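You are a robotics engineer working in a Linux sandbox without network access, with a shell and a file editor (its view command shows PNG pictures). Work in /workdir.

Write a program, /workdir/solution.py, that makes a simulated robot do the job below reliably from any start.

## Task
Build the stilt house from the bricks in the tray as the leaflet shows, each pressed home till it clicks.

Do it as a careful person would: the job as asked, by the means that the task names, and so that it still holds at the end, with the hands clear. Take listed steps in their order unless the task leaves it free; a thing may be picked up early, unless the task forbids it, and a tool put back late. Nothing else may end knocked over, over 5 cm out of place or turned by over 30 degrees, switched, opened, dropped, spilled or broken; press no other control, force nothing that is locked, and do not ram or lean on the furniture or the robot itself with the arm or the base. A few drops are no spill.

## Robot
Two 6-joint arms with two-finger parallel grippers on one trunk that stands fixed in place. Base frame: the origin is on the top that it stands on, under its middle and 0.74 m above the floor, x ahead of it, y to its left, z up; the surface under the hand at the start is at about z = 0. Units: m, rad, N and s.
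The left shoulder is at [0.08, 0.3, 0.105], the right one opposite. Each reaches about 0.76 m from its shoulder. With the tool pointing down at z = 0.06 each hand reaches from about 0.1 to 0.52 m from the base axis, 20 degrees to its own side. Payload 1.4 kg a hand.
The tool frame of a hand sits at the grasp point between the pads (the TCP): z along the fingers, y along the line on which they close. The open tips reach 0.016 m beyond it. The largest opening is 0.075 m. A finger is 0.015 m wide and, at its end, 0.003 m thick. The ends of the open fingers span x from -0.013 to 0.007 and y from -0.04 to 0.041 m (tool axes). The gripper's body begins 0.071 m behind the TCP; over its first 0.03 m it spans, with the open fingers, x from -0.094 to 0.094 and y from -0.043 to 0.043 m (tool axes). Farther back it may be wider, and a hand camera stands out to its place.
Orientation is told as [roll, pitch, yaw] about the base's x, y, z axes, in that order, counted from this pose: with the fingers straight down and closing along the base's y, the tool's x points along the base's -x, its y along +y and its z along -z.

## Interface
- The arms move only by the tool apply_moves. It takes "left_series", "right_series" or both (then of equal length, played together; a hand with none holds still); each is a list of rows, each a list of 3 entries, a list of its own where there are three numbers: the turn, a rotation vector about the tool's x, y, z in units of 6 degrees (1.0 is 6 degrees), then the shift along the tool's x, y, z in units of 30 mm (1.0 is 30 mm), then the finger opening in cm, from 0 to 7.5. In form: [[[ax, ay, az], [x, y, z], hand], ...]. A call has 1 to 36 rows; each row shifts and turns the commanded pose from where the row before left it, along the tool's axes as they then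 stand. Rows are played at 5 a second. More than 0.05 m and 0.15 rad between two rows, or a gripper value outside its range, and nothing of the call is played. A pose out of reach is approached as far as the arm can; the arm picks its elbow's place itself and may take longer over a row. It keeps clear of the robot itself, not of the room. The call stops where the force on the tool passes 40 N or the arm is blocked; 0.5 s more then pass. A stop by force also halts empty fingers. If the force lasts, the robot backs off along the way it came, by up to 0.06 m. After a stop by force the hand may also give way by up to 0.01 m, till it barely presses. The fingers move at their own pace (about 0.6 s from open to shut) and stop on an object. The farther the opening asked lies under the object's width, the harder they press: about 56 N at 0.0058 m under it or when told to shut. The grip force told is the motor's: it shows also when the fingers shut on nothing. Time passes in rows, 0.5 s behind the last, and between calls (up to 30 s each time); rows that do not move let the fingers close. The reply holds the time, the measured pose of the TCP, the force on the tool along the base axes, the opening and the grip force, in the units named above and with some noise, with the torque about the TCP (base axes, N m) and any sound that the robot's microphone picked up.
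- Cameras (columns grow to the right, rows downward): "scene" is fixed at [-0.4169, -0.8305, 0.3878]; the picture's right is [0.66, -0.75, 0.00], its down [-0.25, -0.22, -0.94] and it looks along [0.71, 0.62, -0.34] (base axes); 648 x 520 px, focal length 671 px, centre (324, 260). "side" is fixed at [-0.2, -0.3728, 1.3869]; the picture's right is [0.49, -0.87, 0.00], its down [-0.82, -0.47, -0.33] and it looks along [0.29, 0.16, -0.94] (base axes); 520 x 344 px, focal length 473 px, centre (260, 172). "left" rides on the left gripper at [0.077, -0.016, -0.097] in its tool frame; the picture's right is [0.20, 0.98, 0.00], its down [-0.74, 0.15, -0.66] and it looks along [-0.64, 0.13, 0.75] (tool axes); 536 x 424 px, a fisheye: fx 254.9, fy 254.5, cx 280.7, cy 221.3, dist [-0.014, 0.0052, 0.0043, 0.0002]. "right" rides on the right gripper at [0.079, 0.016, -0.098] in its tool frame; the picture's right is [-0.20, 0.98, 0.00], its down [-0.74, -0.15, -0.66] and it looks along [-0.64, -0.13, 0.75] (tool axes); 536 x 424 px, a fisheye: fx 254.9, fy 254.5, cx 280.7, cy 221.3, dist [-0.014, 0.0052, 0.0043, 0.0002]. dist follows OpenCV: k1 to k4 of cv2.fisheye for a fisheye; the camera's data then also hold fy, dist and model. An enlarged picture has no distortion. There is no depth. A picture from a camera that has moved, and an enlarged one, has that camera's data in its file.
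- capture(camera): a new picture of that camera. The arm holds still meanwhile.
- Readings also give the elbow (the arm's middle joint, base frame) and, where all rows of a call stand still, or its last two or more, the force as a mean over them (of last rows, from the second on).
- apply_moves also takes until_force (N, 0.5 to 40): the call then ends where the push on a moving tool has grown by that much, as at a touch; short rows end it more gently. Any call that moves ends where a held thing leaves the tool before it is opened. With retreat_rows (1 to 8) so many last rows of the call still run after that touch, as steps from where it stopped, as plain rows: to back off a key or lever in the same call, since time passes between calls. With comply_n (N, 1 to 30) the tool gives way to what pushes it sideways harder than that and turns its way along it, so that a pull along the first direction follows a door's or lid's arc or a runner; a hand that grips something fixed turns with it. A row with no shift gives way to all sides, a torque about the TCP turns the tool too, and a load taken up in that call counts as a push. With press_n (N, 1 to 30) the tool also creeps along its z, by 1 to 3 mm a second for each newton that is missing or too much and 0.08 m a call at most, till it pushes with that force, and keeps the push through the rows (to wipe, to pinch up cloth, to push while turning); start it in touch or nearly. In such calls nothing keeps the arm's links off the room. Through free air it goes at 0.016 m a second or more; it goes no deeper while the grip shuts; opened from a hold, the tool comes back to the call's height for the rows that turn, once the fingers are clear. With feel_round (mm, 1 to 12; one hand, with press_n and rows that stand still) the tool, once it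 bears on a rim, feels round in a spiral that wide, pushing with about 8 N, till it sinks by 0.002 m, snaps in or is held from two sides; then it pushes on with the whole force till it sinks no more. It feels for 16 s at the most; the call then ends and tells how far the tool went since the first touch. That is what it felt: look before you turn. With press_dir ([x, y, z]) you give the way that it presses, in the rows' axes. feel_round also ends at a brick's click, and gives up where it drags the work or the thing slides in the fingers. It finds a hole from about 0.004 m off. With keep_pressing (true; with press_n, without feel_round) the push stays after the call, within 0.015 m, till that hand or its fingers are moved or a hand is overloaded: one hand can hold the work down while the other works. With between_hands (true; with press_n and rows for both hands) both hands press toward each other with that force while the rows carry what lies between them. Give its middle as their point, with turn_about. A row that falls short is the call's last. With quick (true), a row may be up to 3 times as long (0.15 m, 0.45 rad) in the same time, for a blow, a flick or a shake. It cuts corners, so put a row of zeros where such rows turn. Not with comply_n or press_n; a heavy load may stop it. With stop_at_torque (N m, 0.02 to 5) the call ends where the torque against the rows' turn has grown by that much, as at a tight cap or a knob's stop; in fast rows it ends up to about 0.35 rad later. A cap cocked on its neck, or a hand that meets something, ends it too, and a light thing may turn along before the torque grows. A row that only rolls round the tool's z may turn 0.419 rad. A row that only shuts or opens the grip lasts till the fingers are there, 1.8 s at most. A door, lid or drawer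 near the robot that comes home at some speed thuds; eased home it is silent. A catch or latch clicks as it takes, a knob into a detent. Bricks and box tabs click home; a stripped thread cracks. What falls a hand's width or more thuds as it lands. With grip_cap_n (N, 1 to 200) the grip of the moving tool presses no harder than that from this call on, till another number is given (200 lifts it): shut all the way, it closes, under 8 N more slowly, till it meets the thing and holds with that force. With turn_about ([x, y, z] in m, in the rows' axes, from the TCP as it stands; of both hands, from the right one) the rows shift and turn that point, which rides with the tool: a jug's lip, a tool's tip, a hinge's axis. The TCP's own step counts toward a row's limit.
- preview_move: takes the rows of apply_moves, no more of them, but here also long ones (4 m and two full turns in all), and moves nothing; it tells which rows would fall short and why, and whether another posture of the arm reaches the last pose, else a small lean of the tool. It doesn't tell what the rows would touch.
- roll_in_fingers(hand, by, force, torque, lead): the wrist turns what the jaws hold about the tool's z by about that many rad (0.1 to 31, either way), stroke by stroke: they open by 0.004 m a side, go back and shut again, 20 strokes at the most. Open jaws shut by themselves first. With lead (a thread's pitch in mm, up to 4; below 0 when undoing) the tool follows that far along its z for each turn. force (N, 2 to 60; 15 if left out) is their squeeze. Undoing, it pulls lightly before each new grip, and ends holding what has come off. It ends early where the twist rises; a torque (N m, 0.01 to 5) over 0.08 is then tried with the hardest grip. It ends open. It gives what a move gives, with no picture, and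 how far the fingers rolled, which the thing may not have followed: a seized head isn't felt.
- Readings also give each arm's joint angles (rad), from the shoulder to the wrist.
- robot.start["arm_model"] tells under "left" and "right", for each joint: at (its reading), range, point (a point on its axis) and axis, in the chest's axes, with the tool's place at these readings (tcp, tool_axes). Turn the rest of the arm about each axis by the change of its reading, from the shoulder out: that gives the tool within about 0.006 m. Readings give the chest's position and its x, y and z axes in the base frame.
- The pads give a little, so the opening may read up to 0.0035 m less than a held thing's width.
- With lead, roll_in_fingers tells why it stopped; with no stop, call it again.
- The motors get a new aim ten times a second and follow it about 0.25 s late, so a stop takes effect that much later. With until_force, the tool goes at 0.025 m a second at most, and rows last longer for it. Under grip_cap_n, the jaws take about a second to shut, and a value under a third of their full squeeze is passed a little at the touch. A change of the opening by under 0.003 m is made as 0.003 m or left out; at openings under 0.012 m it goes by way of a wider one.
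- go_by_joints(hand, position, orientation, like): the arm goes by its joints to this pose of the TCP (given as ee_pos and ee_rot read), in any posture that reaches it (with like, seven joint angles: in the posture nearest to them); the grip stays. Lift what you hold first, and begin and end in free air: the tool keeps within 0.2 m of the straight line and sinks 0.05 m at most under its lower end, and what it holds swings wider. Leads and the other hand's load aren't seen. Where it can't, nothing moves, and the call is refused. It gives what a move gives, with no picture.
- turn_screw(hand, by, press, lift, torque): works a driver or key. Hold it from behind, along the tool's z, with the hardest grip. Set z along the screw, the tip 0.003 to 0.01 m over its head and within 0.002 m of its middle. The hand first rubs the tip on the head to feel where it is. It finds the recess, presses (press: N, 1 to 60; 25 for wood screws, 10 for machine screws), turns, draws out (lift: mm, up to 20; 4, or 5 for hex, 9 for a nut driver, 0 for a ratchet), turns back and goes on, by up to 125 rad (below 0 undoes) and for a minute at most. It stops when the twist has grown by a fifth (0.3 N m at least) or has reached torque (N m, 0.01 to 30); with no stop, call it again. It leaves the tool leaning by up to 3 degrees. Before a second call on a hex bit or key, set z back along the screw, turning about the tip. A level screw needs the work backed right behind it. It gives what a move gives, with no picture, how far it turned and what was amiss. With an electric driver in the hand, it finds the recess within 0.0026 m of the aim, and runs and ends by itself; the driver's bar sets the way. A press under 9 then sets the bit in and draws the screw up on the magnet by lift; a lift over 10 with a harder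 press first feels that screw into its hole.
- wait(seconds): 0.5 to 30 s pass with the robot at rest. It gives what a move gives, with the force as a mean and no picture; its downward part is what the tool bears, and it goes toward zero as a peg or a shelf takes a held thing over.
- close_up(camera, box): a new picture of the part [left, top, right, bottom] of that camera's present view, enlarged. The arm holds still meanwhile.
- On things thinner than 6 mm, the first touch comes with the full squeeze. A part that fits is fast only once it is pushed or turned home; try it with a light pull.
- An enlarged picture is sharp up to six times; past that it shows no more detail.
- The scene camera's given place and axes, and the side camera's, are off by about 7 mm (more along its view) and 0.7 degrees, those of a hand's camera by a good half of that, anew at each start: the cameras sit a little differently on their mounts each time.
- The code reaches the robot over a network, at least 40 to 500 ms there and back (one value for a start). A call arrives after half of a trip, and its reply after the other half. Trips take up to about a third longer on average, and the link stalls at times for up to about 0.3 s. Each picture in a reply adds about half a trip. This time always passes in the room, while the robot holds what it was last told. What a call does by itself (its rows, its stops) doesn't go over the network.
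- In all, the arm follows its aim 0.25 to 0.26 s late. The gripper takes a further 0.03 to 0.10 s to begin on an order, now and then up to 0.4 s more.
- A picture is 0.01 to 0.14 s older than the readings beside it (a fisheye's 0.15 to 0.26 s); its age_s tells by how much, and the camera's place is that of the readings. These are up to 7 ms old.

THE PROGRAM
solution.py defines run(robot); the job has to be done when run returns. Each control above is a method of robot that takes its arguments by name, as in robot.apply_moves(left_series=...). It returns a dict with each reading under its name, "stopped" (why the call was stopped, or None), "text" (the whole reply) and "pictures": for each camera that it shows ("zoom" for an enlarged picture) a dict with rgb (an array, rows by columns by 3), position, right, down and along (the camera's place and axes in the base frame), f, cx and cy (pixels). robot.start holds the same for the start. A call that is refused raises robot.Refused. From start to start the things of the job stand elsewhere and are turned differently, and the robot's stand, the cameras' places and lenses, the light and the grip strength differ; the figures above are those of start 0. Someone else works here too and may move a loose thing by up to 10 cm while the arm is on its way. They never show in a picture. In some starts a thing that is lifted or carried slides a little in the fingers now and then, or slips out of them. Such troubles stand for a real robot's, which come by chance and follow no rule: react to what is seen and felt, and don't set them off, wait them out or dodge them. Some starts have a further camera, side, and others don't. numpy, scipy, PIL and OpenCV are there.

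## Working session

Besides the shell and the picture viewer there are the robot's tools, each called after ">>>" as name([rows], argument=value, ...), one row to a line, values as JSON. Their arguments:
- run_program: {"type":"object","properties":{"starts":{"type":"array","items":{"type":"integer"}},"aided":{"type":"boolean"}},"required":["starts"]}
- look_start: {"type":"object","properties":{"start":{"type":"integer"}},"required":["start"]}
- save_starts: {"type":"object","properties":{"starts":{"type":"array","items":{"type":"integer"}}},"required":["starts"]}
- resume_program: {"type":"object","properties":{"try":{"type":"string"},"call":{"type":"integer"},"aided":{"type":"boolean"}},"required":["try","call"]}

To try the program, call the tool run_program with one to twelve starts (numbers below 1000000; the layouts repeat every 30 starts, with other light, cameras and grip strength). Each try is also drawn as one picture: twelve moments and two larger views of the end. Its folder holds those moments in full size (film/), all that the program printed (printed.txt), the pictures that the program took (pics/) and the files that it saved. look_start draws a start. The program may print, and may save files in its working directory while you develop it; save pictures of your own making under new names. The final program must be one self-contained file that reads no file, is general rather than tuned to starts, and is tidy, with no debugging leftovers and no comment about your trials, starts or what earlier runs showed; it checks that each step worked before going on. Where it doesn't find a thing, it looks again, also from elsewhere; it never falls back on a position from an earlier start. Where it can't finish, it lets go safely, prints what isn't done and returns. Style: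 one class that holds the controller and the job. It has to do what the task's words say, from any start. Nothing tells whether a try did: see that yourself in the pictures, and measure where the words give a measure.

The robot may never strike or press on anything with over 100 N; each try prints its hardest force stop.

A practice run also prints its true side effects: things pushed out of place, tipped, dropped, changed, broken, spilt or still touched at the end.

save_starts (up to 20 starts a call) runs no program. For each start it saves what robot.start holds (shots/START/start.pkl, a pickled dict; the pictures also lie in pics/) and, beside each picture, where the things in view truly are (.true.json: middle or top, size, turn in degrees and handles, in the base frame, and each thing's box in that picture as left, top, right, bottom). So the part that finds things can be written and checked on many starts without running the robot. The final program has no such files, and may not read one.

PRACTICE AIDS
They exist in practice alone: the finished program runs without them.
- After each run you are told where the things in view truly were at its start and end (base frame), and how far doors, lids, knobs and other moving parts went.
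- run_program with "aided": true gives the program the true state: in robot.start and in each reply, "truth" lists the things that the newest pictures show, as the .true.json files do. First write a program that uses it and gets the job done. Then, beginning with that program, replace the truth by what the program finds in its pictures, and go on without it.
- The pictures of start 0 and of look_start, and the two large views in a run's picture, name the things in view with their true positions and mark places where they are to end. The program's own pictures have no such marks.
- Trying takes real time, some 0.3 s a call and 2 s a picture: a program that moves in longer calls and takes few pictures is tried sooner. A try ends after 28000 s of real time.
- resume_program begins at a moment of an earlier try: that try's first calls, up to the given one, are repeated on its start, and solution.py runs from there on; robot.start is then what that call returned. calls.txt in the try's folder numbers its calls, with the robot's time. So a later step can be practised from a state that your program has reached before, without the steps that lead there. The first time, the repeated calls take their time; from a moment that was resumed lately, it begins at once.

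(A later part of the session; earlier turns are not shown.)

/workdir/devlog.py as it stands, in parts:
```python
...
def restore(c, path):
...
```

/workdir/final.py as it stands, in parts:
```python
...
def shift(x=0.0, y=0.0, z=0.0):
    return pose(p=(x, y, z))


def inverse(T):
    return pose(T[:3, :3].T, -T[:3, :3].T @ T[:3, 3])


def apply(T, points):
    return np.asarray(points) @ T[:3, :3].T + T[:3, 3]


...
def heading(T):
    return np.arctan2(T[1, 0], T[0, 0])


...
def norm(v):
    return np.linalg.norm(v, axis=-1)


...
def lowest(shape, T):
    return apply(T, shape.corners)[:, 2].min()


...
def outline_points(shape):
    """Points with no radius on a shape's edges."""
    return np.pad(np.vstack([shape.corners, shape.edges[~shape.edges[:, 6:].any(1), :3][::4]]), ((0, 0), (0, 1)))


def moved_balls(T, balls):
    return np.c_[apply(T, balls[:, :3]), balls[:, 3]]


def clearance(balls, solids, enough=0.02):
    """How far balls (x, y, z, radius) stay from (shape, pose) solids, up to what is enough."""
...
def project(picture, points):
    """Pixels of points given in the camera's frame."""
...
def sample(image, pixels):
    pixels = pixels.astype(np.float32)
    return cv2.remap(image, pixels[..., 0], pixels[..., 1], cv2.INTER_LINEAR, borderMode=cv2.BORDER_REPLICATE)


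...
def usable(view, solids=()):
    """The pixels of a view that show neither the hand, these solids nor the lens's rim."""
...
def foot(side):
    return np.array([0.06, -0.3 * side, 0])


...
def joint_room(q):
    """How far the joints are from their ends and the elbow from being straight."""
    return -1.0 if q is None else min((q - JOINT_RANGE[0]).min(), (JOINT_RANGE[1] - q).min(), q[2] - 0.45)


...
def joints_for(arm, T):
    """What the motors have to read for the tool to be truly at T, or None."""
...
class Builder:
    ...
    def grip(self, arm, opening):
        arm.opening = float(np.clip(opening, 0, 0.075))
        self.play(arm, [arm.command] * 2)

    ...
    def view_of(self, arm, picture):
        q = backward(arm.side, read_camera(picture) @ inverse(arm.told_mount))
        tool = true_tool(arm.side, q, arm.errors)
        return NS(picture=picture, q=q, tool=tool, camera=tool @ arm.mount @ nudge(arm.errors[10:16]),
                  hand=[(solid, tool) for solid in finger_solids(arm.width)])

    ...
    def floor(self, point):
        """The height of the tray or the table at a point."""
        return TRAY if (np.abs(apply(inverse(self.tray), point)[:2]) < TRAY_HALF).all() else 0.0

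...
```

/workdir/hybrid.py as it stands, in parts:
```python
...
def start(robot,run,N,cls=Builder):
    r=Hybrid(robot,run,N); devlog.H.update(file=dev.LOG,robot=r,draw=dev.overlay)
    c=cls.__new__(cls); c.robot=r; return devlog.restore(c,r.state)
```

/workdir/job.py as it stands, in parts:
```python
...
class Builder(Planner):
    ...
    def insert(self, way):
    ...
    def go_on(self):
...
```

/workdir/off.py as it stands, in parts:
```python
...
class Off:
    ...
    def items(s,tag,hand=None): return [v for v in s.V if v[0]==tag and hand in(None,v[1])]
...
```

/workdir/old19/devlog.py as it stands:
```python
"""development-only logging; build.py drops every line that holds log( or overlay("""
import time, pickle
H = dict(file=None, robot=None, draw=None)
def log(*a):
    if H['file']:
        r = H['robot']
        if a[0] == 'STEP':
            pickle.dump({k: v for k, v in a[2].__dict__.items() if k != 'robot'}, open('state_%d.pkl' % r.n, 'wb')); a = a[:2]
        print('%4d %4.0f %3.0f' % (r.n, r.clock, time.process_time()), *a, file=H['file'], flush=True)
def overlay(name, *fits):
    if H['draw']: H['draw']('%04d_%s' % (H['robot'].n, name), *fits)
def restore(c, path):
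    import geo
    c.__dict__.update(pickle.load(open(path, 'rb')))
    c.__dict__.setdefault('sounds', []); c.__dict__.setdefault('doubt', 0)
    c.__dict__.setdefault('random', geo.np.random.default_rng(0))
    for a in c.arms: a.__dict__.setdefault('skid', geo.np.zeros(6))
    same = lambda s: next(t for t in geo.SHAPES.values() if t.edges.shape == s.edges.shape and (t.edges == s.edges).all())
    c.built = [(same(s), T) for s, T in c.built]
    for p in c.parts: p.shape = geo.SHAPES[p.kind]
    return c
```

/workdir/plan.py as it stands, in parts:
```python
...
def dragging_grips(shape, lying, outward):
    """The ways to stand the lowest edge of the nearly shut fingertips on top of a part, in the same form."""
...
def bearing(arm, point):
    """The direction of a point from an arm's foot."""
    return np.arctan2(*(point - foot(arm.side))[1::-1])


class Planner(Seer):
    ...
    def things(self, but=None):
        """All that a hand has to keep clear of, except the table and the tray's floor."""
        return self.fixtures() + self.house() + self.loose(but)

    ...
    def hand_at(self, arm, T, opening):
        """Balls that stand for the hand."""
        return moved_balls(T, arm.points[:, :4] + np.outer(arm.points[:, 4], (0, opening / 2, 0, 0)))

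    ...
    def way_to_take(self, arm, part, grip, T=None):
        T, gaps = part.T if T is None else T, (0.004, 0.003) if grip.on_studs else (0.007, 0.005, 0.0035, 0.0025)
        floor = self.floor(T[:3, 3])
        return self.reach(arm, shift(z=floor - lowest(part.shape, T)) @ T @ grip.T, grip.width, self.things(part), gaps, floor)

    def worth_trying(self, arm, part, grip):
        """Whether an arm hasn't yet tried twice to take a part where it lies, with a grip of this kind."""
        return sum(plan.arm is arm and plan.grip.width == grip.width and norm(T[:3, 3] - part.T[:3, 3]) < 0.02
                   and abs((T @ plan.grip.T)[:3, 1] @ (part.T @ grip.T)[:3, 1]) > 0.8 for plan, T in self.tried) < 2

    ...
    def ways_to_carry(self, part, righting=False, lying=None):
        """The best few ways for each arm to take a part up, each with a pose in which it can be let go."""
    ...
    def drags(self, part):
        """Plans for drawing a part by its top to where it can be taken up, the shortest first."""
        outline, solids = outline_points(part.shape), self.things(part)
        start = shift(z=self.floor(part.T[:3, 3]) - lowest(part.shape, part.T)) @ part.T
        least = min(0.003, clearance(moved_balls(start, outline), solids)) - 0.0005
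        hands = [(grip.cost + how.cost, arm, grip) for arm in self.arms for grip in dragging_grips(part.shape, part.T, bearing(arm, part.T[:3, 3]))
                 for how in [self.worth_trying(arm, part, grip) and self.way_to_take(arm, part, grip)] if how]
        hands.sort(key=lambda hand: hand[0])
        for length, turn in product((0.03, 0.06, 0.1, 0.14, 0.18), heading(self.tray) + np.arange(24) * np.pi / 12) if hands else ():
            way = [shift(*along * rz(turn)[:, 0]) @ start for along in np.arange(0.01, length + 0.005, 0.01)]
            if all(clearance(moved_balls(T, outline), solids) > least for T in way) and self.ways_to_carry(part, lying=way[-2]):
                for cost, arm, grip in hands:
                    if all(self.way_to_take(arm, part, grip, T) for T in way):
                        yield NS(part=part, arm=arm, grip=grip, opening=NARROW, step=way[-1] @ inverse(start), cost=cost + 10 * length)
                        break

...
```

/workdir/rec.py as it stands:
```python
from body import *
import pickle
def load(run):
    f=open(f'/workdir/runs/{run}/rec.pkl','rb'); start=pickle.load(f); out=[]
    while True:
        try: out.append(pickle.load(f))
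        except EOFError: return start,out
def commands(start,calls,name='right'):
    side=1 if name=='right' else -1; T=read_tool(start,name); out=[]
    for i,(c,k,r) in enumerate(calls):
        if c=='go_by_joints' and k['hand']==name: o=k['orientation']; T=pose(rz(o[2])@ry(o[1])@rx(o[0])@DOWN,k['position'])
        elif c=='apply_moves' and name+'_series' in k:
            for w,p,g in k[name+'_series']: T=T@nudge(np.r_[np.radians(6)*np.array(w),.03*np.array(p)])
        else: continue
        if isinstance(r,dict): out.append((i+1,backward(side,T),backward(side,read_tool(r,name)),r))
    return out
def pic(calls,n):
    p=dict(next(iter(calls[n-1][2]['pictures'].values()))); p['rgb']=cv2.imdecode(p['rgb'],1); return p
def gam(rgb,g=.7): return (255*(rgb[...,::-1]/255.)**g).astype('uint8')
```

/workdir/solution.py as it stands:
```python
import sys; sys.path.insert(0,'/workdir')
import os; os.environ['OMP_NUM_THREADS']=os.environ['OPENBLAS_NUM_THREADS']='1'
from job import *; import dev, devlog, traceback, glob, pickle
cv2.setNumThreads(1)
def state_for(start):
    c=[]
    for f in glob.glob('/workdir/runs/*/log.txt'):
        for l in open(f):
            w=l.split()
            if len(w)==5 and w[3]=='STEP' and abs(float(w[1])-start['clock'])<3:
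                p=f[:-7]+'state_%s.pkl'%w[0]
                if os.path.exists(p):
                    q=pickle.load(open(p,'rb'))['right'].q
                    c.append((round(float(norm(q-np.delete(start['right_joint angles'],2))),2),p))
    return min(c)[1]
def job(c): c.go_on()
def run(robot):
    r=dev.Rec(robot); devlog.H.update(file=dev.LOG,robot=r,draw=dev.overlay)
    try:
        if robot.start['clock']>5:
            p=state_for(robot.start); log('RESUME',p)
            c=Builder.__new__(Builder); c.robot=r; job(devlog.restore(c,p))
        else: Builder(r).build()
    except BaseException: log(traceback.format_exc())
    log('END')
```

>>> resume_program(try="031_start144", call=208)

```text
start 144: the program ran to its end; ended at 487 s after 151 calls; force stops 0; side effects: none; picture: runs/040_start144/film.png
truly, at the start (base frame, m): green base plate middle [0.354, -0.136, 0.009], turned 39.0 degrees; brown two-by-two brick middle [0.609, -0.192, 0.016], turned 6.0 degrees; brown two-by-two brick middle [0.761, -0.419, 0.012], turned -149.0 degrees; brown two-by-two brick middle [0.288, -0.055, 0.016], turned 133.0 degrees; brown two-by-two brick middle [0.536, -0.314, 0.016], turned 92.0 degrees; beige three-by-six building plate middle [0.675, -0.303, 0.009], turned 124.0 degrees; beige three-by-six building plate middle [0.25, 0.078, 0.009], turned -44.0 degrees; white one-by-four window frame middle [0.086, -0.116, 0.021], turned -128.0 degrees; white one-by-four window frame middle [0.484, -0.437, 0.021], turned 143.0 degrees; yellow one-by-four window frame middle [0.399, 0.026, 0.025], turned 117.0 degrees; yellow one-by-four window frame middle [0.204, 0.005, 0.025], turned 113.0 degrees; red three-by-four sloped brick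 middle [0.574, -0.246, 0.016], turned -132.0 degrees; red three-by-four sloped brick middle [0.325, 0.0, 0.016], turned 48.0 degrees; black two-by-four building plate middle [0.569, -0.421, 0.009], turned 133.0 degrees; grey two-by-two sloped brick middle [0.648, -0.387, 0.016], turned 5.0 degrees; blue two-by-two brick middle [0.342, 0.069, 0.016], turned -110.0 degrees
truly, at the end (base frame, m): green base plate middle [0.354, -0.136, 0.009], turned 39.0 degrees; brown two-by-two brick middle [0.369, -0.104, 0.022], turned 38.0 degrees; brown two-by-two brick middle [0.761, -0.419, 0.012], turned -149.0 degrees; brown two-by-two brick middle [0.409, -0.154, 0.022], turned 129.0 degrees; brown two-by-two brick middle [0.359, -0.194, 0.022], turned 129.0 degrees; beige three-by-six building plate middle [0.676, -0.303, 0.009], turned 124.0 degrees; beige three-by-six building plate middle [0.25, 0.079, 0.009], turned -44.0 degrees; white one-by-four window frame middle [0.086, -0.116, 0.021], turned -128.0 degrees; white one-by-four window frame middle [0.484, -0.437, 0.021], turned 143.0 degrees; yellow one-by-four window frame middle [0.399, 0.026, 0.025], turned 117.0 degrees; yellow one-by-four window frame middle [0.204, 0.005, 0.025], turned 113.0 degrees; red three-by-four sloped brick middle [0.574, -0.246, 0.016], turned -132.0 degrees; red three-by-four sloped brick middle [0.325, 0.0, 0.016], turned 48.0 degrees; black two-by-four building plate middle [0.569, -0.421, 0.009], turned 133.0 degrees; grey two-by-two sloped brick middle [0.648, -0.387, 0.016], turned 5.0 degrees; blue two-by-two brick middle [0.342, 0.069, 0.016], turned -110.0 degrees
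Not built in: brown, beige, beige, white, white, yellow, yellow, red, red, black, grey, blue
```

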